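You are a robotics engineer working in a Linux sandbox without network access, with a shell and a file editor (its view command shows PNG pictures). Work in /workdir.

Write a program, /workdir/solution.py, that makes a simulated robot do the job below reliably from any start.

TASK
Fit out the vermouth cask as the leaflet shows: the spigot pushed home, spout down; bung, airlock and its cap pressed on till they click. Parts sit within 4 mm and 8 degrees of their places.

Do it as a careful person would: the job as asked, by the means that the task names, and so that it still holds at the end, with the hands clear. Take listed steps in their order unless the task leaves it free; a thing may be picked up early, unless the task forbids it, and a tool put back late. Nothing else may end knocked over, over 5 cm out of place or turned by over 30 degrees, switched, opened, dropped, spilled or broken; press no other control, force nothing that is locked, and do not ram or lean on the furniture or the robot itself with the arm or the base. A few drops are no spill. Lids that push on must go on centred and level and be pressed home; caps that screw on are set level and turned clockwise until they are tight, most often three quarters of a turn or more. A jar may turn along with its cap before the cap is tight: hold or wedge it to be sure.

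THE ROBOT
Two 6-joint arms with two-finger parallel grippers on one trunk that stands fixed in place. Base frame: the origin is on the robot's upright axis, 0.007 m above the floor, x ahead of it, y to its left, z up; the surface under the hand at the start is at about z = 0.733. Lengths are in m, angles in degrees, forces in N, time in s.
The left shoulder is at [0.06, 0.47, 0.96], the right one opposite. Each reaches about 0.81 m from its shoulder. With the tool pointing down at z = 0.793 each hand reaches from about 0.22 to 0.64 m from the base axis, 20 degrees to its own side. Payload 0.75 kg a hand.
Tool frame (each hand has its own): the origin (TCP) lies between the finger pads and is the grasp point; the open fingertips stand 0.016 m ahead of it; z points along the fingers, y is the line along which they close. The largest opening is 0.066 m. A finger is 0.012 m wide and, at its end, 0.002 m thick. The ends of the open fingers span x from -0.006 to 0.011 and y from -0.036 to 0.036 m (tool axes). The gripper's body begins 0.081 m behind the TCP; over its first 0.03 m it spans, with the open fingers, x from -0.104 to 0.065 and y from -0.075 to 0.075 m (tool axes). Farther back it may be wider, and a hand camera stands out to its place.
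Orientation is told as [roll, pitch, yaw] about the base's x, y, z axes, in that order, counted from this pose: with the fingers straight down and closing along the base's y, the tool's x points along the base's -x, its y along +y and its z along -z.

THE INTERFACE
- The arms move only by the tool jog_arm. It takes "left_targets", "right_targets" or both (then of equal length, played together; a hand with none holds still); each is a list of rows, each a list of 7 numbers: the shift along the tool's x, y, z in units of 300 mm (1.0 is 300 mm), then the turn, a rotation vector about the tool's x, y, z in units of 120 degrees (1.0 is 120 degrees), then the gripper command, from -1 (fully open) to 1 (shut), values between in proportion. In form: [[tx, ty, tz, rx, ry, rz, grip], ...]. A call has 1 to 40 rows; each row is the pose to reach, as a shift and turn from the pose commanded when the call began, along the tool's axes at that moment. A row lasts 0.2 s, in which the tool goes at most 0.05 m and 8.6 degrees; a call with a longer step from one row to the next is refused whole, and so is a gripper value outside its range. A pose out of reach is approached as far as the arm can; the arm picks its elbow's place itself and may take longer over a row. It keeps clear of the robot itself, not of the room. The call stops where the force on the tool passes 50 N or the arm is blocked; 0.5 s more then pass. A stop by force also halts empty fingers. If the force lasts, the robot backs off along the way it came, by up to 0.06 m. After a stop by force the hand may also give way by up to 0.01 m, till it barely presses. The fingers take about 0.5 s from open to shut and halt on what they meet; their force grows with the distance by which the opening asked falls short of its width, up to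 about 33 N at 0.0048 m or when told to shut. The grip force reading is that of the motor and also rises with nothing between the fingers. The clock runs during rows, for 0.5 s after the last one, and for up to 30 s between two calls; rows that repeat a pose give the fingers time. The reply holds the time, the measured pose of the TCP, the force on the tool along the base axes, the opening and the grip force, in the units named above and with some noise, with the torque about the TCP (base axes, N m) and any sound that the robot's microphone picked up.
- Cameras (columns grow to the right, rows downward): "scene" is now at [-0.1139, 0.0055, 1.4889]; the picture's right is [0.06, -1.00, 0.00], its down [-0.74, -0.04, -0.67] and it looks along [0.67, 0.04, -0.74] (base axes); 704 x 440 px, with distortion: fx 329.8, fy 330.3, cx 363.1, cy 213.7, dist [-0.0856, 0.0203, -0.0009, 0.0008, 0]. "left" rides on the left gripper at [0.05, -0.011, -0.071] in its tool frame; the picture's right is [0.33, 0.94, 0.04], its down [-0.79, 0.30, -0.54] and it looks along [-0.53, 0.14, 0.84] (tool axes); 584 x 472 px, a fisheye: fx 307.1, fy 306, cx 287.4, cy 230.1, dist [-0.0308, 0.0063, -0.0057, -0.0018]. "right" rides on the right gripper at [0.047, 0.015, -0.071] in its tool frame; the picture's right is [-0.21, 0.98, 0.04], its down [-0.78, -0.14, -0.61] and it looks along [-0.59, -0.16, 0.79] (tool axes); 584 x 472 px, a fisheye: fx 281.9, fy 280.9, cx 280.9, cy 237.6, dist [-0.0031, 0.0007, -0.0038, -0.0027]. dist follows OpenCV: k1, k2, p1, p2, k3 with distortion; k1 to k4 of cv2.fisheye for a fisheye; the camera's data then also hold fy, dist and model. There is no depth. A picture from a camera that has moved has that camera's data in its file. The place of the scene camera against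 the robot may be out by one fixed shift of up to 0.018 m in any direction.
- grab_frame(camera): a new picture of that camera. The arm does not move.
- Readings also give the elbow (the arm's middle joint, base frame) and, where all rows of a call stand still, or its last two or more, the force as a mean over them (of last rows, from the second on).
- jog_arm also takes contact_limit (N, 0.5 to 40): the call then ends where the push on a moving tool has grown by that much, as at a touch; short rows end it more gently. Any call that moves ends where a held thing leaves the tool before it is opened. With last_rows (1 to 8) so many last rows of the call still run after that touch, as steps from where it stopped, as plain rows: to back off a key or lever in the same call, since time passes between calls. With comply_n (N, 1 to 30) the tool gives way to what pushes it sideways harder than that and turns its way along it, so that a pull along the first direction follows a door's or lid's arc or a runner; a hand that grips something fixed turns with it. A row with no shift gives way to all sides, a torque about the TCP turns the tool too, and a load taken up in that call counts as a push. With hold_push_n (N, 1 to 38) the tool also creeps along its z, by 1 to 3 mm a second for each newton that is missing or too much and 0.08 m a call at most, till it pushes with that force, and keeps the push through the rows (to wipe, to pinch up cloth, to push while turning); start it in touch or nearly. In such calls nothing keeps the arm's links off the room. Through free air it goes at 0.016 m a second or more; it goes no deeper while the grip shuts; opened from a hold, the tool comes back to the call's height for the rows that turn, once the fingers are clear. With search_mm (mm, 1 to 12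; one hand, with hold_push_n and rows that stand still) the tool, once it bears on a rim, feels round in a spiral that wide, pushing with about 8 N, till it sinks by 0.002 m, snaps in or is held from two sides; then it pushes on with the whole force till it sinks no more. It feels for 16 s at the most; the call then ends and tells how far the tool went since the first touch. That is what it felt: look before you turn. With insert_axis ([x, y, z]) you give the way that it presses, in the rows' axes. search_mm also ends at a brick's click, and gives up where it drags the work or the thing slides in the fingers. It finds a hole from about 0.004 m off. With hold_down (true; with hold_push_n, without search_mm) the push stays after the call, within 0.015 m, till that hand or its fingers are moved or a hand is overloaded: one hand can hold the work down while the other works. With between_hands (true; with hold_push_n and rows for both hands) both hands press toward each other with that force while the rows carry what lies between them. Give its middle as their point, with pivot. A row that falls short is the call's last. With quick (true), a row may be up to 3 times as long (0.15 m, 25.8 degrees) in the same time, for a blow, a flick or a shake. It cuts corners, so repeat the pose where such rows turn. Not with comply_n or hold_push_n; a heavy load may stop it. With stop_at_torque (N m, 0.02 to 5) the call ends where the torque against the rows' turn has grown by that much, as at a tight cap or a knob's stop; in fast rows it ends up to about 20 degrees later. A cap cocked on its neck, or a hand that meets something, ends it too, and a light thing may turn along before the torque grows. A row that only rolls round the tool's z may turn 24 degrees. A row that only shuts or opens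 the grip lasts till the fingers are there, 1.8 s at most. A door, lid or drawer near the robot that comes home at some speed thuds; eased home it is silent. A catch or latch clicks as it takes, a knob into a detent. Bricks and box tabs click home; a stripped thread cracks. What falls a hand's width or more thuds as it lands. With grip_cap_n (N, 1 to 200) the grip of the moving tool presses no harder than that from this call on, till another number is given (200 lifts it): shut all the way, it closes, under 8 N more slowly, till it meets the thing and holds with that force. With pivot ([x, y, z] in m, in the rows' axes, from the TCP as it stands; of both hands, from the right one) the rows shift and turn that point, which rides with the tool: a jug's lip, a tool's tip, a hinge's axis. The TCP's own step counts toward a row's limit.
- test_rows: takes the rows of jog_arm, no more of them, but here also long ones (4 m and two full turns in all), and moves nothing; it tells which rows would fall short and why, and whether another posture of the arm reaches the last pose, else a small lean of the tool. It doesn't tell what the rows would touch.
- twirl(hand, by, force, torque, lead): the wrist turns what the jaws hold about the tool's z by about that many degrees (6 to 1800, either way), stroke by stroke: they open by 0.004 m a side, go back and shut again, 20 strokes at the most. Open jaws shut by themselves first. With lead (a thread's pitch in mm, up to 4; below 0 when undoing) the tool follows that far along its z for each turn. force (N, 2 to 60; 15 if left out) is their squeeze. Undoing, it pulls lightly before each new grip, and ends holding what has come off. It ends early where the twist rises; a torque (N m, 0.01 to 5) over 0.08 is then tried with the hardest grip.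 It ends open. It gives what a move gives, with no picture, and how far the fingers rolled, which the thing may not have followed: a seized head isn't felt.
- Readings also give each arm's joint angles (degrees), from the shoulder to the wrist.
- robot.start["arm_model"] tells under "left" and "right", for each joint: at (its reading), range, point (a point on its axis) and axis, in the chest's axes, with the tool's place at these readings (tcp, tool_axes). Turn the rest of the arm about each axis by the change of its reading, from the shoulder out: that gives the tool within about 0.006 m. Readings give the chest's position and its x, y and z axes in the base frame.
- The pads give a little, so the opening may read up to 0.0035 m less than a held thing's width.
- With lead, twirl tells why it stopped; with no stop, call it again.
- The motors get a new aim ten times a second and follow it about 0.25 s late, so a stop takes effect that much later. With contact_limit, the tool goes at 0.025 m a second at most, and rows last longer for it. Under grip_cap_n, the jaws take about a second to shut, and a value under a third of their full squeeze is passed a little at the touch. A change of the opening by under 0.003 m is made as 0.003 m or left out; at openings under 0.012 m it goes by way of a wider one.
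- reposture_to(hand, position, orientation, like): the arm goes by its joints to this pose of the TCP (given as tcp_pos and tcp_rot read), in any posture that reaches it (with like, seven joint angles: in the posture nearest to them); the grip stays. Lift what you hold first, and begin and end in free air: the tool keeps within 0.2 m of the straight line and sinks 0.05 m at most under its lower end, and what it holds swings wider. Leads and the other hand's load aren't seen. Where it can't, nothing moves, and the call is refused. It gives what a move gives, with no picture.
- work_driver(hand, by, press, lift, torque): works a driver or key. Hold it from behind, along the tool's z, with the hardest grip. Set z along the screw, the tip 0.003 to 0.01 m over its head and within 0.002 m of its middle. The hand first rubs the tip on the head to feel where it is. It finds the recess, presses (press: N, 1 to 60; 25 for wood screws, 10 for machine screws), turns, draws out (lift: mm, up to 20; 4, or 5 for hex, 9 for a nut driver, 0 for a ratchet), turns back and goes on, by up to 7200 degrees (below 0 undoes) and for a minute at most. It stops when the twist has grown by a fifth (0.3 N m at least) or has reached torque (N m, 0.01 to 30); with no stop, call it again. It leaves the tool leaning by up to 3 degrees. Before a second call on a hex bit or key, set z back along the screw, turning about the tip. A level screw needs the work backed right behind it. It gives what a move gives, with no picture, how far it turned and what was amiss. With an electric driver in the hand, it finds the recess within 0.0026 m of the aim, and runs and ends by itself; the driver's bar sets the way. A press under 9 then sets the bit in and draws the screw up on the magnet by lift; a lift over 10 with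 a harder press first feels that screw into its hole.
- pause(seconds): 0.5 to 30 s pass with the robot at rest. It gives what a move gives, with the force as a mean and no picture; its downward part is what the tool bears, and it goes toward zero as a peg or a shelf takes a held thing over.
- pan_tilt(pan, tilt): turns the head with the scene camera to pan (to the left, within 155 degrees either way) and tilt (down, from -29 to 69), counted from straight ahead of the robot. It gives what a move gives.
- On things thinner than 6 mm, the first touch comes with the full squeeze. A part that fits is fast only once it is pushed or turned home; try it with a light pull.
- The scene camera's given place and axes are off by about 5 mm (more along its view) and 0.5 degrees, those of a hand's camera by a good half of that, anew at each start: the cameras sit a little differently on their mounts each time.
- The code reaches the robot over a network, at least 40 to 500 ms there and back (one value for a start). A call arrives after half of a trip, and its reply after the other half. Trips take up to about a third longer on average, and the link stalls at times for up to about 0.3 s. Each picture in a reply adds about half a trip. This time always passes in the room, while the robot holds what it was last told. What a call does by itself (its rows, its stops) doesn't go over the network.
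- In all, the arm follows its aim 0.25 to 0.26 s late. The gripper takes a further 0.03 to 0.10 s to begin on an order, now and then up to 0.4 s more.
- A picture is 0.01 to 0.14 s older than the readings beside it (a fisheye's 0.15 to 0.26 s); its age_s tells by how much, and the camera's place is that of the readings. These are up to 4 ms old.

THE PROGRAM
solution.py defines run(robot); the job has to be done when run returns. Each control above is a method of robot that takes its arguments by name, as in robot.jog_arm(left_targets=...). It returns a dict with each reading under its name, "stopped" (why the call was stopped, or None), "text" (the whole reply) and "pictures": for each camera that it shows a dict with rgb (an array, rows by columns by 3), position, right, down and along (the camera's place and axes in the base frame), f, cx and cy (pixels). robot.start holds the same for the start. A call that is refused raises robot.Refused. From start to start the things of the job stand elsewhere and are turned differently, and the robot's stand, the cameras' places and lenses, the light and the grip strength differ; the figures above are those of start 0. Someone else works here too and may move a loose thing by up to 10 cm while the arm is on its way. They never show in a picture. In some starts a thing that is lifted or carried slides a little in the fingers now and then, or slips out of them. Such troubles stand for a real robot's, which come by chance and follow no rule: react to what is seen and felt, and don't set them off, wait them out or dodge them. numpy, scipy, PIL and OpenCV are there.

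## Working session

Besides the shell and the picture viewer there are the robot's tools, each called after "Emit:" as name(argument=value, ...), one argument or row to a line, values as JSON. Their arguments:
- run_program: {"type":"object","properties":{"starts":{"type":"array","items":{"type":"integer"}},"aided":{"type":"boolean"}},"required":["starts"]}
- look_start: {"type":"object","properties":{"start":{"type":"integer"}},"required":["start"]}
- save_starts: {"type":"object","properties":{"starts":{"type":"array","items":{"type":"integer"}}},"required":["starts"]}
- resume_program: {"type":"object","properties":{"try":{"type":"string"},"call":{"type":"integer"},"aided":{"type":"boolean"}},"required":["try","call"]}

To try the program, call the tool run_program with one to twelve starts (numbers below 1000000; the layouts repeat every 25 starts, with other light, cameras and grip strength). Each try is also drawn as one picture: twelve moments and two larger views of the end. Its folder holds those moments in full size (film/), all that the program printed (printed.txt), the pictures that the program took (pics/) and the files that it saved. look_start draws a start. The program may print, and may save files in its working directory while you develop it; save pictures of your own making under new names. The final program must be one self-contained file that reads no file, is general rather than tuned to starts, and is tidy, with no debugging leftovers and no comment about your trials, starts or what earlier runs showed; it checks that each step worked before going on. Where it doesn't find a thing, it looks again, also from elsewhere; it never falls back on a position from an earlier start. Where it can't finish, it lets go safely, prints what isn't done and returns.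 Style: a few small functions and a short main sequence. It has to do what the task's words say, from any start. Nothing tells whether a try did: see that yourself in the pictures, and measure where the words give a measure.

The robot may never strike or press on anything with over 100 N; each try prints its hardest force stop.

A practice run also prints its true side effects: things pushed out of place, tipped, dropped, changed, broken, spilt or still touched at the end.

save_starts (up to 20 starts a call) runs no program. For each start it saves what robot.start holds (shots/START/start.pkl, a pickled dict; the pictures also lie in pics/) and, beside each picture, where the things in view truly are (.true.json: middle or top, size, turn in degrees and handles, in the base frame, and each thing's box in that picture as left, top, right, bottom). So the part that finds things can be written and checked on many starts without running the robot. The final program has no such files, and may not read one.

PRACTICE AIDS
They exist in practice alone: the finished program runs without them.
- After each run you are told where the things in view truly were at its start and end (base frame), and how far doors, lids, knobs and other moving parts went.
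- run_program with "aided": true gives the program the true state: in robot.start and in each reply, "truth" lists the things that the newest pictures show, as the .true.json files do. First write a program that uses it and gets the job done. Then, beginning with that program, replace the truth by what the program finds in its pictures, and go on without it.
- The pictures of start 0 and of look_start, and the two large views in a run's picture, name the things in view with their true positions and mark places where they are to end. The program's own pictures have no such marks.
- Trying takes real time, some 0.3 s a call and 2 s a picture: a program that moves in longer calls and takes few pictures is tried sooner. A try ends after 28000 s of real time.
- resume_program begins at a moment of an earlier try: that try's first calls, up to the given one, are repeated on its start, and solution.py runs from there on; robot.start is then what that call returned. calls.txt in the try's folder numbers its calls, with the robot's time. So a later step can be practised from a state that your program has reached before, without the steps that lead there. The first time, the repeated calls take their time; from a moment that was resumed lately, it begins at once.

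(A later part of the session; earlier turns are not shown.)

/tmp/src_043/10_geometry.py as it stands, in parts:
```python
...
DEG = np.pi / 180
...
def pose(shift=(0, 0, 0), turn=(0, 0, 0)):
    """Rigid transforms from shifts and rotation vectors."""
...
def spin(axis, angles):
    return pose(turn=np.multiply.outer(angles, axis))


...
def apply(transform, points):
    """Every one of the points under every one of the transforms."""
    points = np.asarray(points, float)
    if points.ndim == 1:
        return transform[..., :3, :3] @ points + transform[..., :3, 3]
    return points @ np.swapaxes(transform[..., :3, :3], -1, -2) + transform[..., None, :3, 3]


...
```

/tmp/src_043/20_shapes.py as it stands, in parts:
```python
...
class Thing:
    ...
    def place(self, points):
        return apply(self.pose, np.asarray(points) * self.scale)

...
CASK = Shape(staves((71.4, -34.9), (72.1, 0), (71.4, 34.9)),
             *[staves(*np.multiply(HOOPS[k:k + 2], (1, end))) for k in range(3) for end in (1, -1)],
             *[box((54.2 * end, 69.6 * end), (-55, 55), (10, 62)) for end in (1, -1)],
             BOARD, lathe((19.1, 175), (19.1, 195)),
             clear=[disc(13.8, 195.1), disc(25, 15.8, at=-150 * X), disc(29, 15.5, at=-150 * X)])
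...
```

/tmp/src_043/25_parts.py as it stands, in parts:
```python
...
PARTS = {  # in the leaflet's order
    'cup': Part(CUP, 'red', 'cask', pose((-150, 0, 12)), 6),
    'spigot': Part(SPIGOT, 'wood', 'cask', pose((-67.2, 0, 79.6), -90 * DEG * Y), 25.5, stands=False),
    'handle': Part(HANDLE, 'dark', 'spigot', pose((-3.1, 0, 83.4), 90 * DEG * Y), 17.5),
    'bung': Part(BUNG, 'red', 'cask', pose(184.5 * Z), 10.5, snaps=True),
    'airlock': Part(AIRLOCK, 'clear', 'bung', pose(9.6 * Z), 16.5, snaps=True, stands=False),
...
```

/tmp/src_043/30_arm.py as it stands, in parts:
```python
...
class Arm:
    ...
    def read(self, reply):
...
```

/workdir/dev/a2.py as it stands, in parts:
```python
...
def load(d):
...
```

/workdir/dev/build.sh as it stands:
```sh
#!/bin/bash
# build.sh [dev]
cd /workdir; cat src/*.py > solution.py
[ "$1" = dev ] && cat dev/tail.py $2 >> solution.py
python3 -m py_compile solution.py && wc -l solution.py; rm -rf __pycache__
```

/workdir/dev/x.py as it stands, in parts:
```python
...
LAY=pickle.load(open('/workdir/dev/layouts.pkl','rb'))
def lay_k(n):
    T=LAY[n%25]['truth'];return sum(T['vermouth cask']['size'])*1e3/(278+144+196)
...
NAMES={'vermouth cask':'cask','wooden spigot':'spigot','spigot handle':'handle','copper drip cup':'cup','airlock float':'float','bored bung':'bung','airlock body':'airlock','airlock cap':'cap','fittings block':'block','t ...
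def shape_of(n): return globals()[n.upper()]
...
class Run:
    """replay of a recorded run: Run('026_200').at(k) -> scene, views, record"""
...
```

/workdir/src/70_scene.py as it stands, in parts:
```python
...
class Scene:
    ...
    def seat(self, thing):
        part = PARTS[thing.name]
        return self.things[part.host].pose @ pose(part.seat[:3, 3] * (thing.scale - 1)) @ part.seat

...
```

View /workdir/dev/v.jpg

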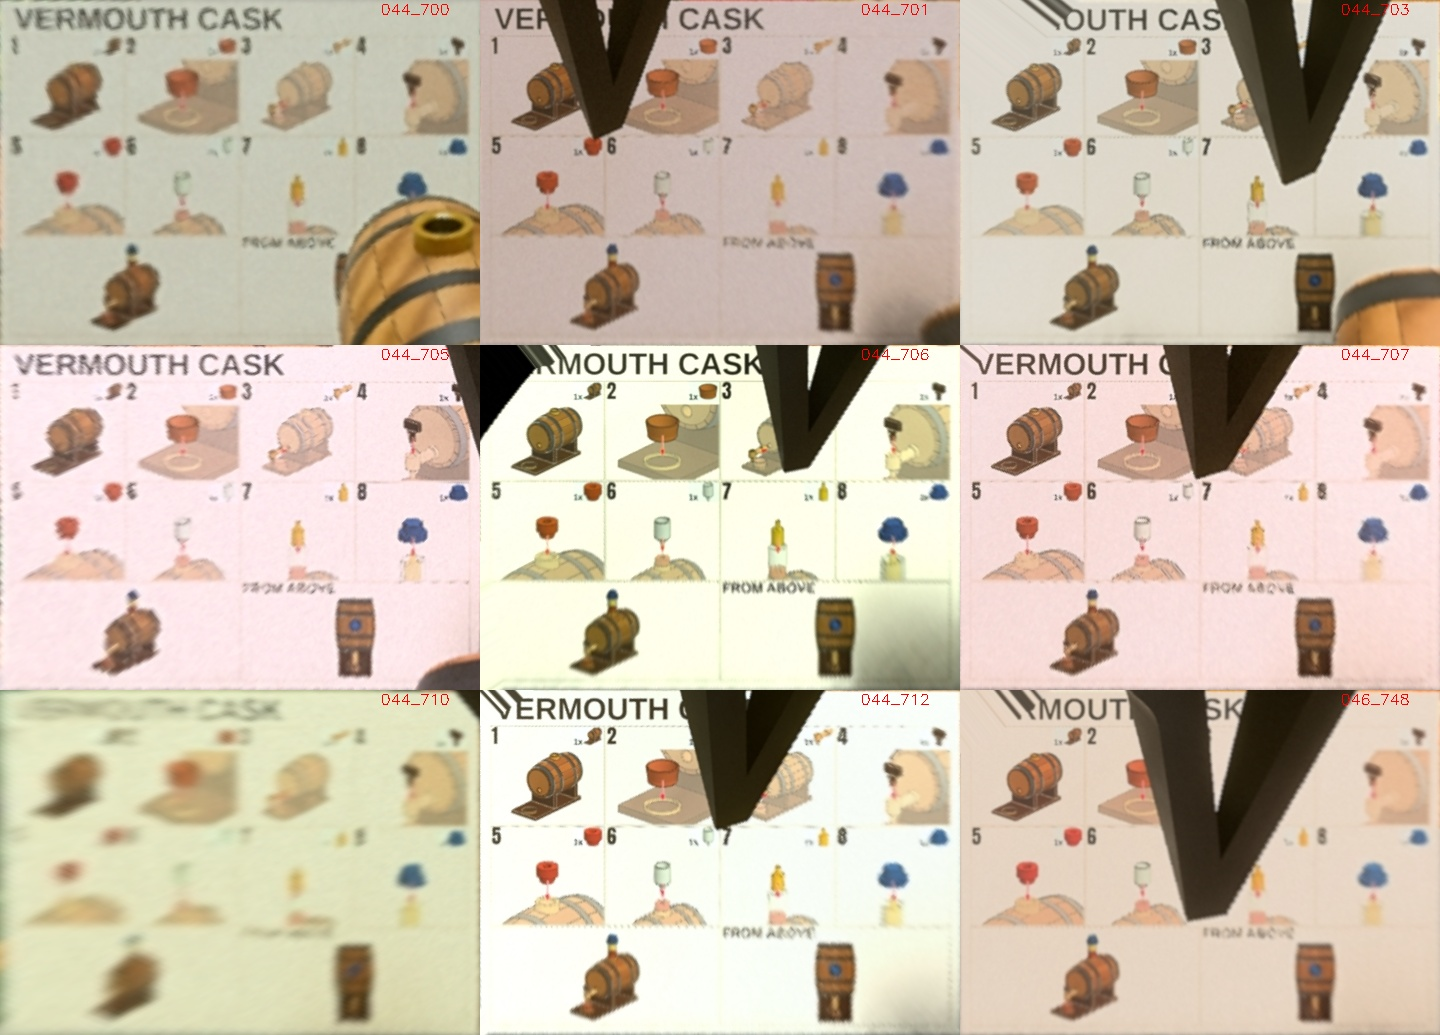

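```bash
cd /workdir/dev; cp -r ../src /tmp/src_046; ./build.sh; cd ..; python -m pyflakes solution.py 2>&1 | head; grep -n "truth\|open(\|pickle\|_log" solution.py; tail -22 solution.py
```

```text
1510 solution.py
python3.13: No module named pyflakes

def clear_hands(scene):
    for arm in scene.arms:
        with suppress(Setback):
            holding, arm.load = arm.load and arm.width > 3, None
            if holding:
                let_go(arm)
            scene.hover(arm, PARKED)


def run(robot):
    scene = Scene(robot)
    for attempt in range(12):
        try:
            scene.take_stock(scatter=attempt > 0)
            assemble(scene)
            break
        except (Setback, ValueError) as reason:
            print('Looking again, because', reason)
        finally:
            clear_hands(scene)
    print('Not fitted: ' + ', '.join(scene.undone()) if scene.undone() else 'All parts are fitted.')
```

Emit:
run_program(
  starts=[800,801,803,804,805,806,807,808,809,810,811,812],
)

```text
start 800: the program ran to its end; ended at 632 s after 310 calls; force stops 0; side effects: none; picture: runs/047_start800/film.png
truly, at the start (base frame, m): vermouth cask middle [0.46, -0.038, 0.827], turned -94.0 degrees; wooden spigot middle [0.644, 0.278, 0.746], turned -44.0 degrees; spigot handle middle [0.407, 0.121, 0.752], turned -90.0 degrees; copper drip cup middle [0.357, 0.243, 0.746], turned 59.0 degrees; airlock float middle [0.561, -0.212, 0.758], turned -90.0 degrees; bored bung middle [0.272, -0.377, 0.746], turned -157.0 degrees; airlock body middle [0.307, -0.155, 0.752], turned 87.0 degrees; airlock cap middle [0.28, -0.238, 0.746], turned 161.0 degrees; tap rest middle [0.579, 0.169, 0.753], turned -97.0 degrees; fittings block middle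 [0.46, -0.346, 0.744], turned -83.0 degrees
truly, at the end (base frame, m): vermouth cask middle [0.46, -0.039, 0.827], turned -94.0 degrees; wooden spigot middle [0.394, -0.034, 0.801], turned -94.0 degrees; spigot handle middle [0.36, -0.031, 0.822], turned -95.0 degrees; copper drip cup middle [0.36, -0.03, 0.757], turned 173.0 degrees; airlock float middle [0.504, -0.042, 0.969], turned -106.0 degrees; bored bung middle [0.504, -0.042, 0.922], turned 100.0 degrees; airlock body middle [0.504, -0.042, 0.951], turned -105.0 degrees; airlock cap middle [0.504, -0.042, 0.988], turned 70.0 degrees; fittings block middle [0.46, -0.346, 0.744], turned -83.0 degrees
All parts are fitted.

start 801: the program ran to its end; ended at 616 s after 282 calls; force stops 0; side effects: none; picture: runs/047_start801/film.png
truly, at the start (base frame, m): vermouth cask middle [0.392, 0.012, 0.834], turned -103.0 degrees; wooden spigot middle [0.401, 0.295, 0.752], turned -12.0 degrees; spigot handle middle [0.342, 0.23, 0.761], turned 36.0 degrees; copper drip cup middle [0.218, -0.342, 0.754], turned -88.0 degrees; airlock float middle [0.239, -0.222, 0.766], turned 152.0 degrees; bored bung middle [0.237, -0.063, 0.754], turned 136.0 degrees; airlock body middle [0.514, -0.171, 0.76], turned -89.0 degrees; airlock cap middle [0.502, 0.188, 0.754], turned 28.0 degrees; fittings block middle [0.406, -0.249, 0.78], turned -88.0 degrees; tap rest middle [0.438, 0.235, 0.761], turned -99.0 degrees
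truly, at the end (base frame, m): vermouth cask middle [0.392, 0.012, 0.834], turned -103.0 degrees; wooden spigot middle [0.329, 0.026, 0.808], turned -103.0 degrees; spigot handle middle [0.295, 0.034, 0.83], turned -102.0 degrees; copper drip cup middle [0.296, 0.032, 0.766], turned 48.0 degrees; airlock float middle [0.435, 0.002, 0.975], turned 54.0 degrees; bored bung middle [0.434, 0.002, 0.928], turned 46.0 degrees; airlock body middle [0.434, 0.002, 0.956], turned -92.0 degrees; airlock cap middle [0.434, 0.002, 0.993], turned 79.0 degrees; fittings block middle [0.406, -0.249, 0.78], turned -88.0 degrees; tap rest middle [0.438, 0.235, 0.761], turned -99.0 degrees
All parts are fitted.

start 803: the program ran to its end; ended at 680 s after 321 calls; force stops 0; side effects: none; picture: runs/047_start803/film.png
truly, at the start (base frame, m): vermouth cask middle [0.459, 0.181, 0.828], turned -109.0 degrees; wooden spigot middle [0.432, 0.373, 0.746], turned 55.0 degrees; spigot handle middle [0.256, -0.026, 0.753], turned 122.0 degrees; copper drip cup middle [0.605, 0.344, 0.746], turned -3.0 degrees; airlock float middle [0.366, 0.026, 0.758], turned 120.0 degrees; bored bung middle [0.447, -0.264, 0.746], turned 168.0 degrees; airlock body middle [0.48, 0.03, 0.752], turned 131.0 degrees; airlock cap middle [0.347, -0.155, 0.746], turned 153.0 degrees; fittings block middle [0.496, -0.154, 0.744], turned -65.0 degrees; tap rest middle [0.525, 0.323, 0.753], turned -100.0 degrees; leaflet middle [0.728, 0.265, 0.861], turned -101.0 degrees
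truly, at the end (base frame, m): vermouth cask middle [0.459, 0.181, 0.828], turned -109.0 degrees; wooden spigot middle [0.397, 0.203, 0.801], turned -109.0 degrees; spigot handle middle [0.363, 0.215, 0.823], turned -109.0 degrees; copper drip cup middle [0.364, 0.214, 0.758], turned -8.0 degrees; airlock float middle [0.501, 0.166, 0.971], turned 156.0 degrees; bored bung middle [0.501, 0.167, 0.924], turned 41.0 degrees; airlock body middle [0.501, 0.167, 0.952], turned -161.0 degrees; airlock cap middle [0.501, 0.167, 0.99], turned -132.0 degrees; tap rest middle [0.525, 0.323, 0.753], turned -100.0 degrees
All parts are fitted.

start 804: the program ran to its end; ended at 691 s after 350 calls; force stops 0; side effects: none; picture: runs/047_start804/film.png
truly, at the start (base frame, m): vermouth cask middle [0.332, 0.129, 0.832], turned -103.0 degrees; wooden spigot middle [0.265, 0.382, 0.752], turned -178.0 degrees; spigot handle middle [0.593, -0.083, 0.758], turned 102.0 degrees; copper drip cup middle [0.314, -0.15, 0.752], turned -25.0 degrees; airlock float middle [0.263, -0.045, 0.764], turned -17.0 degrees; bored bung middle [0.473, -0.242, 0.752], turned -54.0 degrees; airlock body middle [0.324, -0.266, 0.757], turned 21.0 degrees; airlock cap middle [0.22, 0.311, 0.752], turned -38.0 degrees; tap rest middle [0.338, 0.299, 0.759], turned -136.0 degrees; leaflet middle [0.601, 0.286, 0.868], turned -81.0 degrees; fittings block middle [0.477, -0.091, 0.75], turned -52.0 degrees
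truly, at the end (base frame, m): vermouth cask middle [0.332, 0.129, 0.832], turned -103.0 degrees; wooden spigot middle [0.268, 0.144, 0.806], turned -103.0 degrees; spigot handle middle [0.235, 0.152, 0.828], turned 76.0 degrees; copper drip cup middle [0.236, 0.153, 0.763], turned -52.0 degrees; airlock float middle [0.374, 0.119, 0.974], turned 9.0 degrees; bored bung middle [0.375, 0.119, 0.927], turned 17.0 degrees; airlock body middle [0.375, 0.119, 0.956], turned -111.0 degrees; airlock cap middle [0.375, 0.119, 0.993], turned 55.0 degrees; tap rest middle [0.338, 0.299, 0.759], turned -136.0 degrees; leaflet middle [0.601, 0.286, 0.868], turned -81.0 degrees
All parts are fitted.

start 805: the program ran to its end; ended at 960 s after 451 calls; force stops 1, the hardest at 50 N; side effects: none; picture: runs/047_start805/film.png
truly, at the start (base frame, m): vermouth cask middle [0.341, 0.093, 0.843], turned -81.0 degrees; wooden spigot middle [0.387, 0.256, 0.762], turned 19.0 degrees; spigot handle middle [0.288, -0.045, 0.769], turned 144.0 degrees; copper drip cup middle [0.217, 0.365, 0.762], turned -167.0 degrees; airlock float middle [0.572, -0.088, 0.774], turned 180.0 degrees; bored bung middle [0.445, -0.213, 0.762], turned -86.0 degrees; airlock body middle [0.227, -0.156, 0.768], turned 104.0 degrees; airlock cap middle [0.374, -0.153, 0.762], turned 26.0 degrees; fittings block middle [0.45, -0.092, 0.76], turned -79.0 degrees; tap rest middle [0.331, 0.349, 0.769], turned -79.0 degrees; leaflet middle [0.553, 0.363, 0.878], turned -81.0 degrees
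truly, at the end (base frame, m): vermouth cask middle [0.341, 0.092, 0.843], turned -81.0 degrees; wooden spigot middle [0.276, 0.082, 0.817], turned -81.0 degrees; spigot handle middle [0.242, 0.076, 0.838], turned 97.0 degrees; copper drip cup middle [0.245, 0.077, 0.774], turned 37.0 degrees; airlock float middle [0.385, 0.099, 0.984], turned -137.0 degrees; bored bung middle [0.384, 0.099, 0.937], turned -141.0 degrees; airlock body middle [0.384, 0.099, 0.966], turned -128.0 degrees; airlock cap middle [0.384, 0.099, 1.003], turned 53.0 degrees; tap rest middle [0.331, 0.349, 0.769], turned -79.0 degrees; leaflet middle [0.553, 0.363, 0.878], turned -81.0 degrees
Looking again, because the spigot is not where it should be
Looking again, because no clear way for the left arm
All parts are fitted.

start 806: the program ran to its end; ended at 835 s after 364 calls; force stops 0; side effects: none; picture: runs/047_start806/film.png
truly, at the start (base frame, m): vermouth cask middle [0.379, 0.101, 0.836], turned -87.0 degrees; wooden spigot middle [0.446, 0.38, 0.746], turned 9.0 degrees; spigot handle middle [0.271, -0.229, 0.754], turned 108.0 degrees; copper drip cup middle [0.327, -0.047, 0.746], turned 138.0 degrees; airlock float middle [0.569, -0.174, 0.759], turned -72.0 degrees; bored bung middle [0.535, -0.108, 0.746], turned -137.0 degrees; airlock body middle [0.429, -0.255, 0.757], turned -118.0 degrees; airlock cap middle [0.315, 0.241, 0.746], turned 0.0 degrees; fittings block middle [0.441, -0.144, 0.744], turned -85.0 degrees; tap rest middle [0.366, 0.382, 0.754], turned -69.0 degrees; leaflet middle [0.638, 0.294, 0.874], turned -87.0 degrees
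truly, at the end (base frame, m): vermouth cask middle [0.379, 0.101, 0.836], turned -87.0 degrees; wooden spigot middle [0.306, 0.097, 0.807], turned -87.0 degrees; spigot handle middle [0.268, 0.095, 0.831], turned -87.0 degrees; copper drip cup middle [0.271, 0.094, 0.759], turned 161.0 degrees; airlock float middle [0.427, 0.102, 0.993], turned -78.0 degrees; bored bung middle [0.427, 0.103, 0.941], turned -90.0 degrees; airlock body middle [0.427, 0.103, 0.973], turned -91.0 degrees; airlock cap middle [0.427, 0.103, 1.014], turned -87.0 degrees; tap rest middle [0.366, 0.382, 0.754], turned -70.0 degrees
Looking again, because the cap is not where it should be
All parts are fitted.

start 807: the program ran to its end; ended at 711 s after 350 calls; force stops 0; side effects: none; picture: runs/047_start807/film.png
truly, at the start (base frame, m): vermouth cask middle [0.347, 0.111, 0.834], turned -98.0 degrees; wooden spigot middle [0.298, 0.341, 0.744], turned 83.0 degrees; spigot handle middle [0.38, -0.244, 0.751], turned 113.0 degrees; copper drip cup middle [0.254, 0.361, 0.744], turned -138.0 degrees; airlock float middle [0.344, -0.281, 0.757], turned 62.0 degrees; bored bung middle [0.227, -0.215, 0.744], turned -169.0 degrees; airlock body middle [0.42, -0.023, 0.75], turned -42.0 degrees; airlock cap middle [0.321, -0.148, 0.744], turned 80.0 degrees; fittings block middle [0.456, -0.173, 0.742], turned -91.0 degrees
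truly, at the end (base frame, m): vermouth cask middle [0.347, 0.111, 0.834], turned -98.0 degrees; wooden spigot middle [0.275, 0.122, 0.805], turned -98.0 degrees; spigot handle middle [0.237, 0.127, 0.829], turned -99.0 degrees; copper drip cup middle [0.237, 0.127, 0.757], turned 73.0 degrees; airlock float middle [0.395, 0.103, 0.992], turned 34.0 degrees; bored bung middle [0.395, 0.104, 0.94], turned 86.0 degrees; airlock body middle [0.395, 0.104, 0.972], turned -27.0 degrees; airlock cap middle [0.395, 0.104, 1.013], turned 77.0 degrees; tap rest middle [0.446, 0.333, 0.752], turned -57.0 degrees
Looking again, because the airlock is not where it should be
All parts are fitted.

start 808: the program ran to its end; ended at 695 s after 320 calls; force stops 0; side effects: none; picture: runs/047_start808/film.png
truly, at the start (base frame, m): vermouth cask middle [0.405, 0.203, 0.84], turned -91.0 degrees; wooden spigot middle [0.485, 0.453, 0.747], turned -124.0 degrees; spigot handle middle [0.289, -0.095, 0.756], turned -59.0 degrees; copper drip cup middle [0.325, 0.411, 0.749], turned -138.0 degrees; airlock float middle [0.371, 0.069, 0.762], turned -144.0 degrees; bored bung middle [0.431, -0.207, 0.749], turned 3.0 degrees; airlock body middle [0.593, 0.025, 0.755], turned 49.0 degrees; airlock cap middle [0.366, -0.214, 0.749], turned -87.0 degrees; fittings block middle [0.497, -0.112, 0.747], turned -45.0 degrees; tap rest middle [0.418, 0.379, 0.757], turned -136.0 degrees; leaflet middle [0.687, 0.3, 0.866], turned -85.0 degrees
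truly, at the end (base frame, m): vermouth cask middle [0.405, 0.203, 0.84], turned -91.0 degrees; wooden spigot middle [0.331, 0.204, 0.811], turned -91.0 degrees; spigot handle middle [0.292, 0.205, 0.835], turned -91.0 degrees; copper drip cup middle [0.292, 0.205, 0.762], turned 99.0 degrees; airlock float middle [0.455, 0.202, 1.001], turned 151.0 degrees; bored bung middle [0.454, 0.202, 0.948], turned -166.0 degrees; airlock body middle [0.454, 0.202, 0.98], turned 78.0 degrees; airlock cap middle [0.454, 0.202, 1.022], turned 51.0 degrees; tap rest middle [0.418, 0.379, 0.757], turned -136.0 degrees
All parts are fitted.

start 809: the program ran to its end; ended at 621 s after 298 calls; force stops 0; side effects: none; picture: runs/047_start809/film.png
truly, at the start (base frame, m): vermouth cask middle [0.44, 0.154, 0.836], turned -105.0 degrees; wooden spigot middle [0.54, 0.284, 0.754], turned -118.0 degrees; spigot handle middle [0.249, -0.203, 0.757], turned -159.0 degrees; copper drip cup middle [0.333, 0.412, 0.75], turned -108.0 degrees; airlock float middle [0.337, -0.005, 0.763], turned 57.0 degrees; bored bung middle [0.395, 0.008, 0.75], turned -102.0 degrees; airlock body middle [0.236, -0.066, 0.756], turned 121.0 degrees; airlock cap middle [0.547, 0.011, 0.75], turned -51.0 degrees; fittings block middle [0.494, -0.175, 0.748], turned -121.0 degrees
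truly, at the end (base frame, m): vermouth cask middle [0.44, 0.154, 0.836], turned -105.0 degrees; wooden spigot middle [0.373, 0.172, 0.808], turned -105.0 degrees; spigot handle middle [0.337, 0.182, 0.831], turned 75.0 degrees; copper drip cup middle [0.338, 0.181, 0.762], turned 94.0 degrees; airlock float middle [0.484, 0.141, 0.987], turned 103.0 degrees; bored bung middle [0.485, 0.142, 0.937], turned -122.0 degrees; airlock body middle [0.485, 0.142, 0.967], turned 97.0 degrees; airlock cap middle [0.485, 0.142, 1.006], turned 59.0 degrees; tap rest middle [0.494, 0.317, 0.758], turned -108.0 degrees
All parts are fitted.

start 810: the program ran to its end; ended at 750 s after 343 calls; force stops 0; side effects: none; picture: runs/047_start810/film.png
truly, at the start (base frame, m): vermouth cask middle [0.492, 0.091, 0.84], turned -89.0 degrees; wooden spigot middle [0.495, 0.356, 0.755], turned -81.0 degrees; spigot handle middle [0.31, -0.222, 0.762], turned -18.0 degrees; copper drip cup middle [0.506, 0.265, 0.755], turned -20.0 degrees; airlock float middle [0.418, -0.108, 0.767], turned -38.0 degrees; bored bung middle [0.334, -0.121, 0.755], turned 137.0 degrees; airlock body middle [0.249, -0.212, 0.761], turned 66.0 degrees; airlock cap middle [0.657, -0.175, 0.755], turned -177.0 degrees; fittings block middle [0.541, -0.211, 0.753], turned -79.0 degrees
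truly, at the end (base frame, m): vermouth cask middle [0.491, 0.091, 0.84], turned -89.0 degrees; wooden spigot middle [0.422, 0.091, 0.813], turned -89.0 degrees; spigot handle middle [0.386, 0.09, 0.835], turned 91.0 degrees; copper drip cup middle [0.386, 0.089, 0.767], turned 76.0 degrees; airlock float middle [0.537, 0.091, 0.991], turned -17.0 degrees; bored bung middle [0.538, 0.092, 0.941], turned 165.0 degrees; airlock body middle [0.538, 0.092, 0.971], turned -112.0 degrees; airlock cap middle [0.538, 0.092, 1.011], turned -111.0 degrees
All parts are fitted.

start 811: the program ran to its end; ended at 1087 s after 434 calls; force stops 0; side effects: none; picture: runs/047_start811/film.png
truly, at the start (base frame, m): vermouth cask middle [0.394, 0.13, 0.833], turned -70.0 degrees; wooden spigot middle [0.409, 0.278, 0.75], turned -143.0 degrees; spigot handle middle [0.474, -0.044, 0.757], turned 176.0 degrees; copper drip cup middle [0.237, 0.408, 0.75], turned 155.0 degrees; airlock float middle [0.363, -0.056, 0.762], turned 43.0 degrees; bored bung middle [0.61, -0.171, 0.75], turned 125.0 degrees; airlock cap middle [0.407, -0.211, 0.75], turned -89.0 degrees; tap rest middle [0.311, 0.349, 0.757], turned -99.0 degrees; fittings block middle [0.586, -0.045, 0.748], turned -71.0 degrees; leaflet middle [0.524, 0.431, 0.873], turned -58.0 degrees
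truly, at the end (base frame, m): vermouth cask middle [0.396, 0.134, 0.833], turned -70.0 degrees; wooden spigot middle [0.332, 0.11, 0.806], turned -70.0 degrees; spigot handle middle [0.298, 0.098, 0.828], turned 111.0 degrees; copper drip cup middle [0.3, 0.098, 0.762], turned 57.0 degrees; airlock float middle [0.437, 0.151, 0.98], turned 60.0 degrees; bored bung middle [0.438, 0.15, 0.932], turned 114.0 degrees; airlock body middle [0.438, 0.15, 0.961], turned 132.0 degrees; airlock cap middle [0.438, 0.15, 1.0], turned -109.0 degrees; tap rest middle [0.311, 0.349, 0.757], turned -99.0 degrees; leaflet middle [0.524, 0.431, 0.873], turned -58.0 degrees
Looking again, because the cask is not where it was
All parts are fitted.

start 812: the program ran to its end; ended at 670 s after 294 calls; force stops 0; side effects: none; picture: runs/047_start812/film.png
truly, at the start (base frame, m): vermouth cask middle [0.381, 0.04, 0.837], turned -79.0 degrees; wooden spigot middle [0.429, 0.286, 0.751], turned 59.0 degrees; spigot handle middle [0.274, -0.223, 0.758], turned 65.0 degrees; copper drip cup middle [0.286, 0.324, 0.751], turned -38.0 degrees; airlock float middle [0.349, -0.216, 0.764], turned -45.0 degrees; bored bung middle [0.54, -0.1, 0.751], turned 3.0 degrees; airlock body middle [0.333, -0.091, 0.757], turned -179.0 degrees; airlock cap middle [0.528, -0.331, 0.751], turned -108.0 degrees; tap rest middle [0.489, 0.225, 0.759], turned -92.0 degrees; fittings block middle [0.476, -0.225, 0.749], turned -112.0 degrees
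truly, at the end (base frame, m): vermouth cask middle [0.381, 0.04, 0.837], turned -79.0 degrees; wooden spigot middle [0.311, 0.027, 0.809], turned -79.0 degrees; spigot handle middle [0.275, 0.02, 0.832], turned -78.0 degrees; copper drip cup middle [0.277, 0.022, 0.764], turned -150.0 degrees; airlock float middle [0.426, 0.049, 0.989], turned 23.0 degrees; bored bung middle [0.427, 0.048, 0.939], turned -6.0 degrees; airlock body middle [0.427, 0.048, 0.969], turned -133.0 degrees; airlock cap middle [0.427, 0.048, 1.009], turned -140.0 degrees; fittings block middle [0.476, -0.225, 0.749], turned -112.0 degrees; tap rest middle [0.489, 0.225, 0.759], turned -92.0 degrees
All parts are fitted.
```

```bash
cd /workdir/dev; cat > chk.py <<'E'
# rows: start, cask x y z yaw, spigot x y z yaw, handle x y z yaw, cup, float, bung, airlock, cap (x y z, mm)
from x import *
def nominal(k):
    T={'cask':Thing('cask',CASK,np.eye(4),k)}
    for n,p in PARTS.items(): T[n]=Thing(n,p.shape,T[p.host].pose@pose(p.seat[:3,3]*(k-1))@p.seat,k)
    M={n:(lambda c:(c.min(0)+c.max(0))/2)(t.place(t.shape.corners)) for n,t in T.items()}
    return {n:M[n]-M['cask'] for n in PARTS}
for line in sys.stdin:
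    v=np.array(line.split(),float);n=int(v[0]);N=nominal(lay_k(n));c=v[1:4];R=spin(Z,-(v[4]+90)*DEG)
    P=dict(spigot=v[5:8],handle=v[9:12],**dict(zip(('cup','float','bung','airlock','cap'),v[13:].reshape(-1,3))))
    print(n,*['%s %.1f'%(m[:3],norm(apply(R,p-c)-N[m])) for m,p in P.items()],'yaw',v[8]-v[4],(v[12]-v[4]+90)%180-90)
E
python chk.py <<'E'
800 460 -39 827 -94 394 -34 801 -94 360 -31 822 -95 360 -30 757 504 -42 969 504 -42 922 504 -42 951 504 -42 988
801 392 12 834 -103 329 26 808 -103 295 34 830 -102 296 32 766 435 2 975 434 2 928 434 2 956 434 2 993
803 459 181 828 -109 397 203 801 -109 363 215 823 -109 364 214 758 501 166 971 501 167 924 501 167 952 501 167 990
804 332 129 832 -103 268 144 806 -103 235 152 828 76 236 153 763 374 119 974 375 119 927 375 119 956 375 119 993
805 341 92 843 -81 276 82 817 -81 242 76 838 97 245 77 774 385 99 984 384 99 937 384 99 966 384 99 1003
806 379 101 836 -87 306 97 807 -87 268 95 831 -87 271 94 759 427 102 993 427 103 941 427 103 973 427 103 1014
807 347 111 834 -98 275 122 805 -98 237 127 829 -99 237 127 757 395 103 992 395 104 940 395 104 972 395 104 1013
808 405 203 840 -91 331 204 811 -91 292 205 835 -91 292 205 762 455 202 1001 454 202 948 454 202 980 454 202 1022
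809 440 154 836 -105 373 172 808 -105 337 182 831 75 338 181 762 484 141 987 485 142 937 485 142 967 485 142 1006
810 491 91 840 -89 422 91 813 -89 386 90 835 91 386 89 767 537 91 991 538 92 941 538 92 971 538 92 1011
811 396 134 833 -70 332 110 806 -70 298 98 828 111 300 98 762 437 151 980 438 150 932 438 150 961 438 150 1000
812 381 40 837 -79 311 27 809 -79 275 20 832 -78 277 22 764 426 49 989 427 48 939 427 48 969 427 48 1009
E
cd ../runs; head -5 047_start805/calls.txt | cut -c1-200; grep -c -i "snap" 047_*/calls.txt; grep -i "thud\|left the tool" 047_*/calls.txt | head
```

```text
800 spi 1.4 han 3.7 cup 2.4 flo 1.5 bun 0.3 air 0.8 cap 0.9 yaw 0.0 -1.0
801 spi 2.0 han 2.9 cup 2.2 flo 2.8 bun 0.5 air 0.7 cap 1.4 yaw 0.0 1.0
803 spi 2.5 han 3.9 cup 0.8 flo 1.7 bun 0.5 air 0.5 cap 0.9 yaw 0.0 0.0
804 spi 1.5 han 2.6 cup 1.8 flo 2.1 bun 0.5 air 1.3 cap 1.5 yaw 0.0 -1.0
805 spi 1.6 han 3.8 cup 1.2 flo 2.0 bun 0.3 air 0.8 cap 1.3 yaw 0.0 -2.0
806 spi 1.8 han 3.5 cup 1.9 flo 2.3 bun 0.7 air 1.0 cap 1.2 yaw 0.0 0.0
807 spi 2.1 han 3.4 cup 1.2 flo 2.4 bun 0.5 air 1.2 cap 1.3 yaw 0.0 -1.0
808 spi 1.5 han 3.4 cup 1.4 flo 2.9 bun 1.1 air 1.3 cap 1.8 yaw 0.0 0.0
809 spi 2.1 han 3.7 cup 1.0 flo 2.7 bun 0.5 air 0.7 cap 0.7 yaw 0.0 0.0
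810 spi 1.9 han 3.5 cup 0.5 flo 2.8 bun 1.0 air 1.1 cap 2.0 yaw 0.0 0.0
811 spi 1.7 han 3.9 cup 1.2 flo 3.1 bun 1.2 air 1.2 cap 2.1 yaw 0.0 1.0
812 spi 2.1 han 4.1 cup 2.3 flo 3.0 bun 1.5 air 1.6 cap 2.3 yaw 0.0 1.0
1 1.3 s reposture_to
2 2.2 s reposture_to
3 3.0 s reposture_to
4 7.2 s jog_arm
5 8.0 s reposture_to
047_start800/calls.txt:0
047_start801/calls.txt:0
047_start803/calls.txt:0
047_start804/calls.txt:0
047_start805/calls.txt:0
047_start806/calls.txt:0
047_start807/calls.txt:0
047_start808/calls.txt:0
047_start809/calls.txt:0
047_start810/calls.txt:0
047_start811/calls.txt:0
047_start812/calls.txt:0
```

View /workdir/runs/047_start805/film.png

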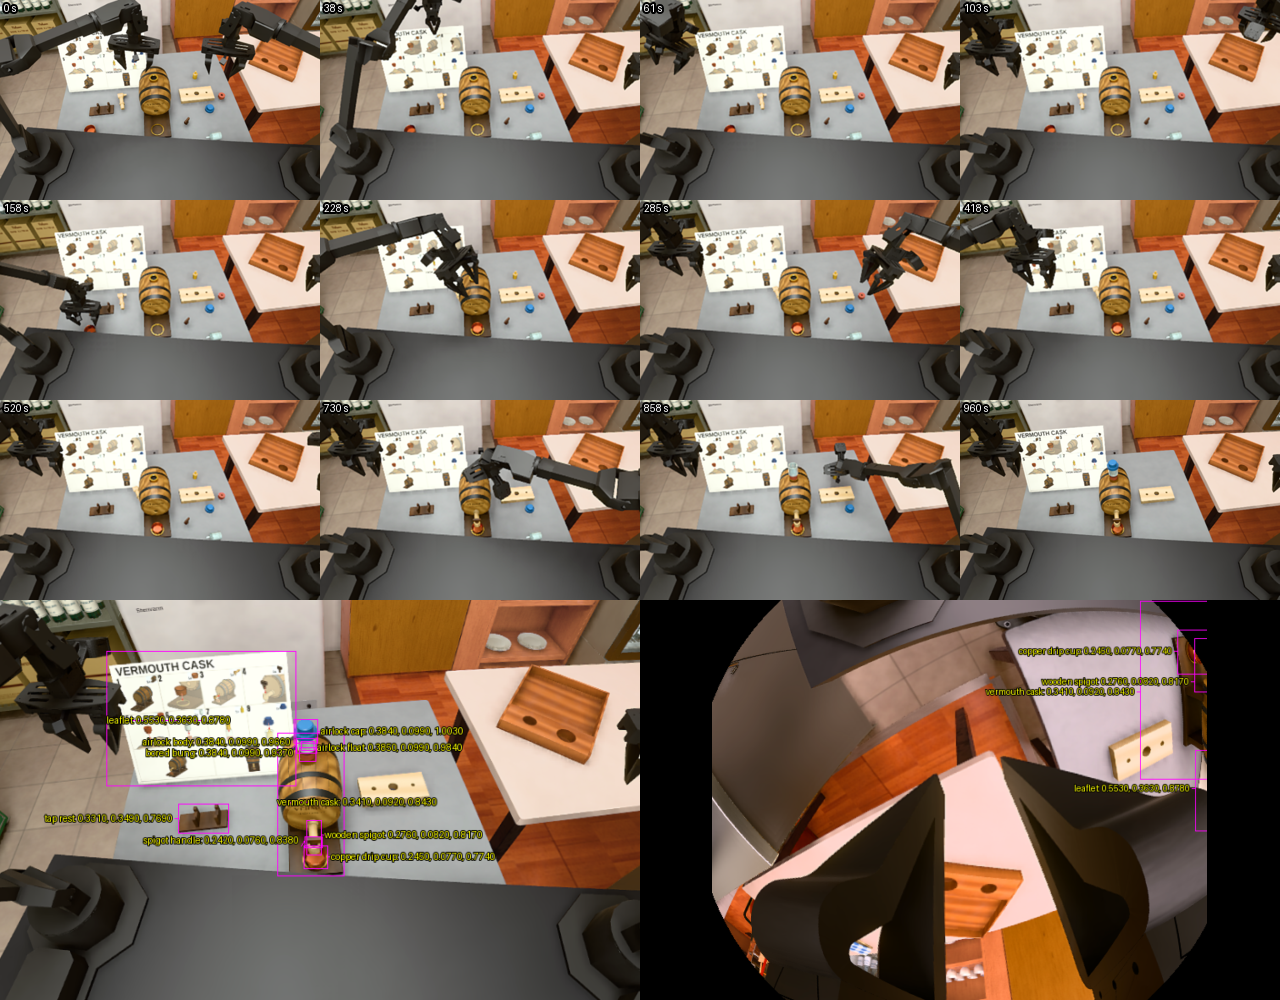

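```bash
cd /workdir/dev; cat > e047.txt <<'E'
800 460 -39 827 -94 394 -34 801 -94 360 -31 822 -95 360 -30 757 504 -42 969 504 -42 922 504 -42 951 504 -42 988
801 392 12 834 -103 329 26 808 -103 295 34 830 -102 296 32 766 435 2 975 434 2 928 434 2 956 434 2 993
803 459 181 828 -109 397 203 801 -109 363 215 823 -109 364 214 758 501 166 971 501 167 924 501 167 952 501 167 990
804 332 129 832 -103 268 144 806 -103 235 152 828 76 236 153 763 374 119 974 375 119 927 375 119 956 375 119 993
805 341 92 843 -81 276 82 817 -81 242 76 838 97 245 77 774 385 99 984 384 99 937 384 99 966 384 99 1003
806 379 101 836 -87 306 97 807 -87 268 95 831 -87 271 94 759 427 102 993 427 103 941 427 103 973 427 103 1014
807 347 111 834 -98 275 122 805 -98 237 127 829 -99 237 127 757 395 103 992 395 104 940 395 104 972 395 104 1013
808 405 203 840 -91 331 204 811 -91 292 205 835 -91 292 205 762 455 202 1001 454 202 948 454 202 980 454 202 1022
809 440 154 836 -105 373 172 808 -105 337 182 831 75 338 181 762 484 141 987 485 142 937 485 142 967 485 142 1006
810 491 91 840 -89 422 91 813 -89 386 90 835 91 386 89 767 537 91 991 538 92 941 538 92 971 538 92 1011
811 396 134 833 -70 332 110 806 -70 298 98 828 111 300 98 762 437 151 980 438 150 932 438 150 961 438 150 1000
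812 381 40 837 -79 311 27 809 -79 275 20 832 -78 277 22 764 426 49 989 427 48 939 427 48 969 427 48 1009
E
sed "s/'%s %.1f'%(m\[:3\],norm(apply(R,p-c)-N\[m\])) for m,p in P.items()\]/'%s %s'%(m[:3],apply(R,p-c)-N[m]) for m,p in P.items() if m in('spigot','handle','float','bung')],'k %.3f'%lay_k(n)/" chk.py > chk2.py; python chk2.py < e047.txt; python - <<'E'
from x import *
R=Run('044_712')
last={}
for r in R.rec:
    for v in r['views']:
        for t in v['pic']['truth'] or []: last[t['name']]=t
for n,t in last.items():
    if NAMES.get(n) in('cask','spigot','handle','float','airlock'): print({k:v for k,v in t.items() if 'box' not in k})
print(LAY[12]['truth']['wooden spigot'],LAY[12]['truth']['spigot handle'])
E
```

```text
800 spi [ 0.2  0.4 -1.4] han [-0.6  1.  -3.5] flo [0.3 0.1 1.5] bun [ 0.3  0.1 -0.1] k 0.953 yaw 0.0 -1.0
801 spi [ 0.8 -0.5 -1.7] han [-1.3 -0.4 -2.5] flo [ 1.  -0.1  2.7] bun [ 0.  -0.3  0.4] k 0.939 yaw 0.0 1.0
803 spi [ 1.   0.6 -2.2] han [-1.5  0.9 -3.5] flo [ 0.5 -0.5  1.6] bun [0.1 0.4 0.3] k 0.960 yaw 0.0 0.0
804 spi [ 0.4  0.2 -1.4] han [-0.3  0.6 -2.5] flo [-0.5 -0.3  2. ] bun [ 0.5 -0.1  0.3] k 0.950 yaw 0.0 -1.0
805 spi [ 0.1  0.3 -1.6] han [-1.4 -0.3 -3.5] flo [1.1 0.  1.7] bun [ 0.1  0.2 -0.3] k 0.945 yaw 0.0 -2.0
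806 spi [ 0.3 -0.2 -1.8] han [-1.  -0.2 -3.4] flo [-0.5 -1.5  1.7] bun [-0.4 -0.5 -0.1] k 1.053 yaw 0.0 0.0
807 spi [ 0.9  0.9 -1.6] han [-0.5  0.5 -3.4] flo [-0.  -1.2  2. ] bun [-0.2 -0.3  0.4] k 1.058 yaw 0.0 -1.0
808 spi [ 0.7 -0.3 -1.3] han [-0.8  0.  -3.3] flo [ 0.7 -0.1  2.9] bun [-0.3 -0.1  1. ] k 1.073 yaw 0.0 0.0
809 spi [ 0.8  0.  -1.9] han [-1.3  0.4 -3.4] flo [-0.5 -1.2  2.4] bun [0.2 0.1 0.4] k 1.008 yaw 0.0 0.0
810 spi [ 1.1  1.2 -1. ] han [ 0.3  0.8 -3.4] flo [-0.3 -0.8  2.6] bun [0.7 0.2 0.6] k 1.006 yaw 0.0 0.0
811 spi [ 0.1 -0.7 -1.6] han [-1.7 -0.3 -3.5] flo [-0.8  2.   2.2] bun [-0.2  0.7  1. ] k 0.982 yaw 0.0 1.0
812 spi [-0.8  0.6 -1.9] han [-2.1  0.6 -3.4] flo [-0.6  0.2  2.9] bun [ 0.2 -0.9  1.1] k 1.011 yaw 0.0 1.0
{'name': 'vermouth cask', 'centre': [0.381, 0.04, 0.837], 'size': [0.146, 0.281, 0.198], 'yaw': -79.0, 'tilt': 0, 'foot_top_z': [0.738, 0.937]}
{'name': 'wooden spigot', 'centre': [0.313, 0.027, 0.81], 'size': [0.027, 0.099, 0.045], 'yaw': -79.0, 'tilt': 2, 'foot_top_z': [0.785, 0.834]}
{'name': 'spigot handle', 'centre': [0.276, 0.02, 0.832], 'size': [0.034, 0.018, 0.04], 'yaw': -77.0, 'tilt': 2, 'foot_top_z': [0.812, 0.853]}
{'name': 'airlock float', 'centre': [0.427, 0.049, 0.989], 'size': [0.025, 0.025, 0.052], 'yaw': 23.0, 'tilt': 0, 'foot_top_z': [0.963, 1.015]}
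{'name': 'airlock body', 'centre': [0.427, 0.048, 0.969], 'size': [0.038, 0.038, 0.067], 'yaw': -133.0, 'tilt': 0, 'foot_top_z': [0.936, 1.003]}
{'name': 'wooden spigot', 'centre': [0.445, 0.287, 0.751], 'size': [0.027, 0.099, 0.045], 'yaw': 44.0, 'tilt': 90, 'foot_top_z': [0.737, 0.766]} {'name': 'spigot handle', 'centre': [0.274, -0.223, 0.758], 'size': [0.034, 0.018, 0.04], 'yaw': 65.0, 'tilt': 0, 'foot_top_z': [0.738, 0.779]}
```

```bash
cd /workdir/dev; cat > dep.py <<'E'
from x import *
exec(open('chk.py').read().split('for line')[0].split('import *')[1])
rows=[];sizes={}
for d in sorted(glob.glob('/workdir/runs/03[89]_*')+glob.glob('/workdir/runs/04[0-6]_*')):
    if not os.path.exists(d+'/rec.pkl'): continue
    R=Run(d.split('/')[-1]);n=int(d.split('start')[1]);N=nominal(lay_k(n));last={}
    if len(R.rec[-1]['fitted'])<7: continue
    for r in R.rec:
        for v in r['views']:
            T={NAMES.get(t['name']):t for t in v['pic']['truth'] or []}
            if all(m in T for m in('cask','spigot','handle')): last=T
            for m,t in T.items(): sizes.setdefault(m,{})[n%25]=np.array(t['size'])*1e3/lay_k(n)
    if not last: continue
    Rz=spin(Z,-(last['cask']['yaw']+90)*DEG);o=[apply(Rz,1e3*(np.array(last[m]['centre'])-last['cask']['centre']))-N[m] for m in('spigot','handle')]
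    if norm(o[0])<10: rows.append(np.r_[n,o[0],o[1],last['spigot']['tilt'],last['handle']['tilt']])
A=np.array(rows);np.set_printoptions(precision=2);print(len(A));print('mean',A[:,1:].mean(0));print('sd  ',A[:,1:].std(0));print('min ',A[:,1:].min(0));print('max ',A[:,1:].max(0))
print(np.sort((A[:,1]+A[:,4])/2).round(1));print(np.bincount(A[:,7].astype(int)),np.bincount(A[:,8].astype(int)))
for m in('cask','spigot','handle','cup','bung','airlock','float','cap'): print(m,np.mean(list(sizes[m].values()),0),np.ptp(shape_of(m).corners,axis=0))
E
python dep.py; python -c "
import json,glob
f=glob.glob('/workdir/shots/*/pics/*scene*.true.json')[0];d=json.load(open(f));print(f);print(str(d)[:900])"
```

```text
56
mean [ 0.43 -0.02 -1.67 -0.82  0.   -3.41  2.    2.  ]
sd   [0.6  0.58 0.38 0.66 0.74 0.33 0.   0.  ]
min  [-1.51 -1.15 -2.32 -2.76 -1.58 -4.37  2.    2.  ]
max  [ 1.6   1.   -0.86  0.46  1.74 -2.48  2.    2.  ]
[-1.8 -1.7 -1.6 -1.1 -1.1 -1.  -0.8 -0.8 -0.8 -0.7 -0.7 -0.6 -0.6 -0.6 -0.5 -0.4 -0.4 -0.3 -0.3 -0.3 -0.3 -0.2 -0.2 -0.2 -0.2 -0.2 -0.2 -0.2 -0.2 -0.2 -0.1 -0.  -0.   0.   0.   0.   0.1  0.1  0.2
  0.2  0.2  0.2  0.2  0.2  0.3  0.3  0.3  0.3  0.3  0.3  0.5  0.5  0.5  0.7  0.7  1. ]
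[ 0  0 56] [ 0  0 56]
cask [143.95 278.03 196.02] [277.6 144.2 194.6]
spigot [26.98 97.53 44.04] [43.9 27.  96.9]
handle [33.83 17.94 39.94] [17.6  33.44 39.5 ]
cup [52.07 52.07 26.43] [52. 52. 26.]
bung [33.83 33.83 26.02] [34.  34.  26.1]
airlock [37.89 37.89 65.99] [38. 38. 66.]
float [25.02 25.02 51.06] [25.  25.  51.2]
cap [45.   45.   26.02] [44.8 44.8 25.4]
/workdir/shots/3/pics/000_scene.true.json
{'time_s': 0.0, 'things': [{'name': 'vermouth cask', 'centre': [0.459, 0.181, 0.828], 'size': [0.138, 0.267, 0.188], 'yaw': -109.0, 'tilt': 0, 'foot_top_z': [0.733, 0.922], 'box': [212, 240, 252, 265]}, {'name': 'wooden spigot', 'centre': [0.428, 0.385, 0.746], 'size': [0.026, 0.094, 0.042], 'yaw': 53.0, 'tilt': 90, 'foot_top_z': [0.732, 0.76], 'box': [231, 271, 243, 281]}, {'name': 'spigot handle', 'centre': [0.256, -0.026, 0.753], 'size': [0.033, 0.017, 0.038], 'yaw': 122.0, 'tilt': 0, 'foot_top_z': [0.733, 0.772]}, {'name': 'copper drip cup', 'centre': [0.605, 0.344, 0.746], 'size': [0.05, 0.05, 0.025], 'yaw': -3.0, 'tilt': 0, 'foot_top_z': [0.733, 0.759], 'box': [209, 273, 217, 279]}, {'name': 'airlock float', 'centre': [0.366, 0.026, 0.758], 'size': [0.024, 0.024, 0.049], 'yaw': 120.0, 'tilt': 0, 'foot_top_z': [0.734, 0.782]}, {'name': 'bored bung', 'centre': [0.447, -0.264, 0.746],
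```

```bash
cd /workdir/dev; cat > dep2.py <<'E'
from x import *
exec(open('chk.py').read().split('for line')[0].split('import *')[1])
out=[]
for d in sorted(sum([glob.glob('/workdir/runs/%s_*'%p) for p in sys.argv[2:]],[])):
    if not os.path.exists(d+'/rec.pkl'): continue
    R=Run(d.split('/')[-1]);n=int(d.split('start')[1]);N=nominal(lay_k(n));h=[];cur=''
    if len(R.rec[-1]['fitted'])<7: continue
    for r in R.rec:
        if r['kind'] in('visit','insert'): cur=r['kind'][0]+r['name'][:3]
        for v in r['views']:
            T={NAMES.get(t['name']):t for t in v['pic']['truth'] or []}
            if all(m in T for m in('cask','spigot')):
                o=apply(spin(Z,-(T['cask']['yaw']+90)*DEG),1e3*(np.array(T['spigot']['centre'])-T['cask']['centre']))-N['spigot']
                if norm(o)<6 and (not h or abs(h[-1][1]-o[0])>.3): h.append((cur,o[0]))
    if h: out.append((h[-1][1],R.name,' '.join('%s %.1f'%a for a in h)))
for a in sorted(out)[:int(sys.argv[1])]: print(*a[1:])
E
python dep2.py 22 03[89] 04[0-6]
```

```text
039_419 ispi 0.0 vspi 0.5 ihan -0.5 iair -1.4
044_701 vspi 0.8 ihan -0.1 icap -1.1
044_717 vspi 1.0 vspi 0.2 ihan -1.5 ibun -0.6
046_736 vspi 0.4 ihan -0.9 ibun 0.1 ibun -0.9 icap -0.5
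043_719 ispi 0.2 vspi 0.6 ihan -0.5
038_401 vspi 0.8 icap -0.1
041_501 ispi 0.9 ihan -0.1
043_709 ispi 1.1 iair -0.1
038_405 vspi 1.0 ihan 0.1 ihan 0.9 iair -0.1
044_707 vspi 1.0 iair 0.0
041_505 ispi 0.7 vspi 1.0 ibun 0.1
044_705 vspi 0.1
046_761 vspi 1.0 ihan 0.1
041_511 vspi 1.3 ibun 0.4 iair 0.1 icap 0.4 vhan 0.1
046_738 vspi 0.1 ihan 1.1 iair 0.1
043_521 ispi 1.0 ibun 0.2
038_400 vspi 0.5 vspi 1.2 ibun 0.2
044_700 vspi 1.3 ihan 0.2 ihan 1.3 ibun 0.2
041_500 vspi -2.7 vspi 0.3
041_506 vspi 1.3 ihan 0.3 ihan 1.3 icap 0.3
044_706 vspi 1.3 ihan 0.3
040_518 ispi -3.1 vspi 0.4
```

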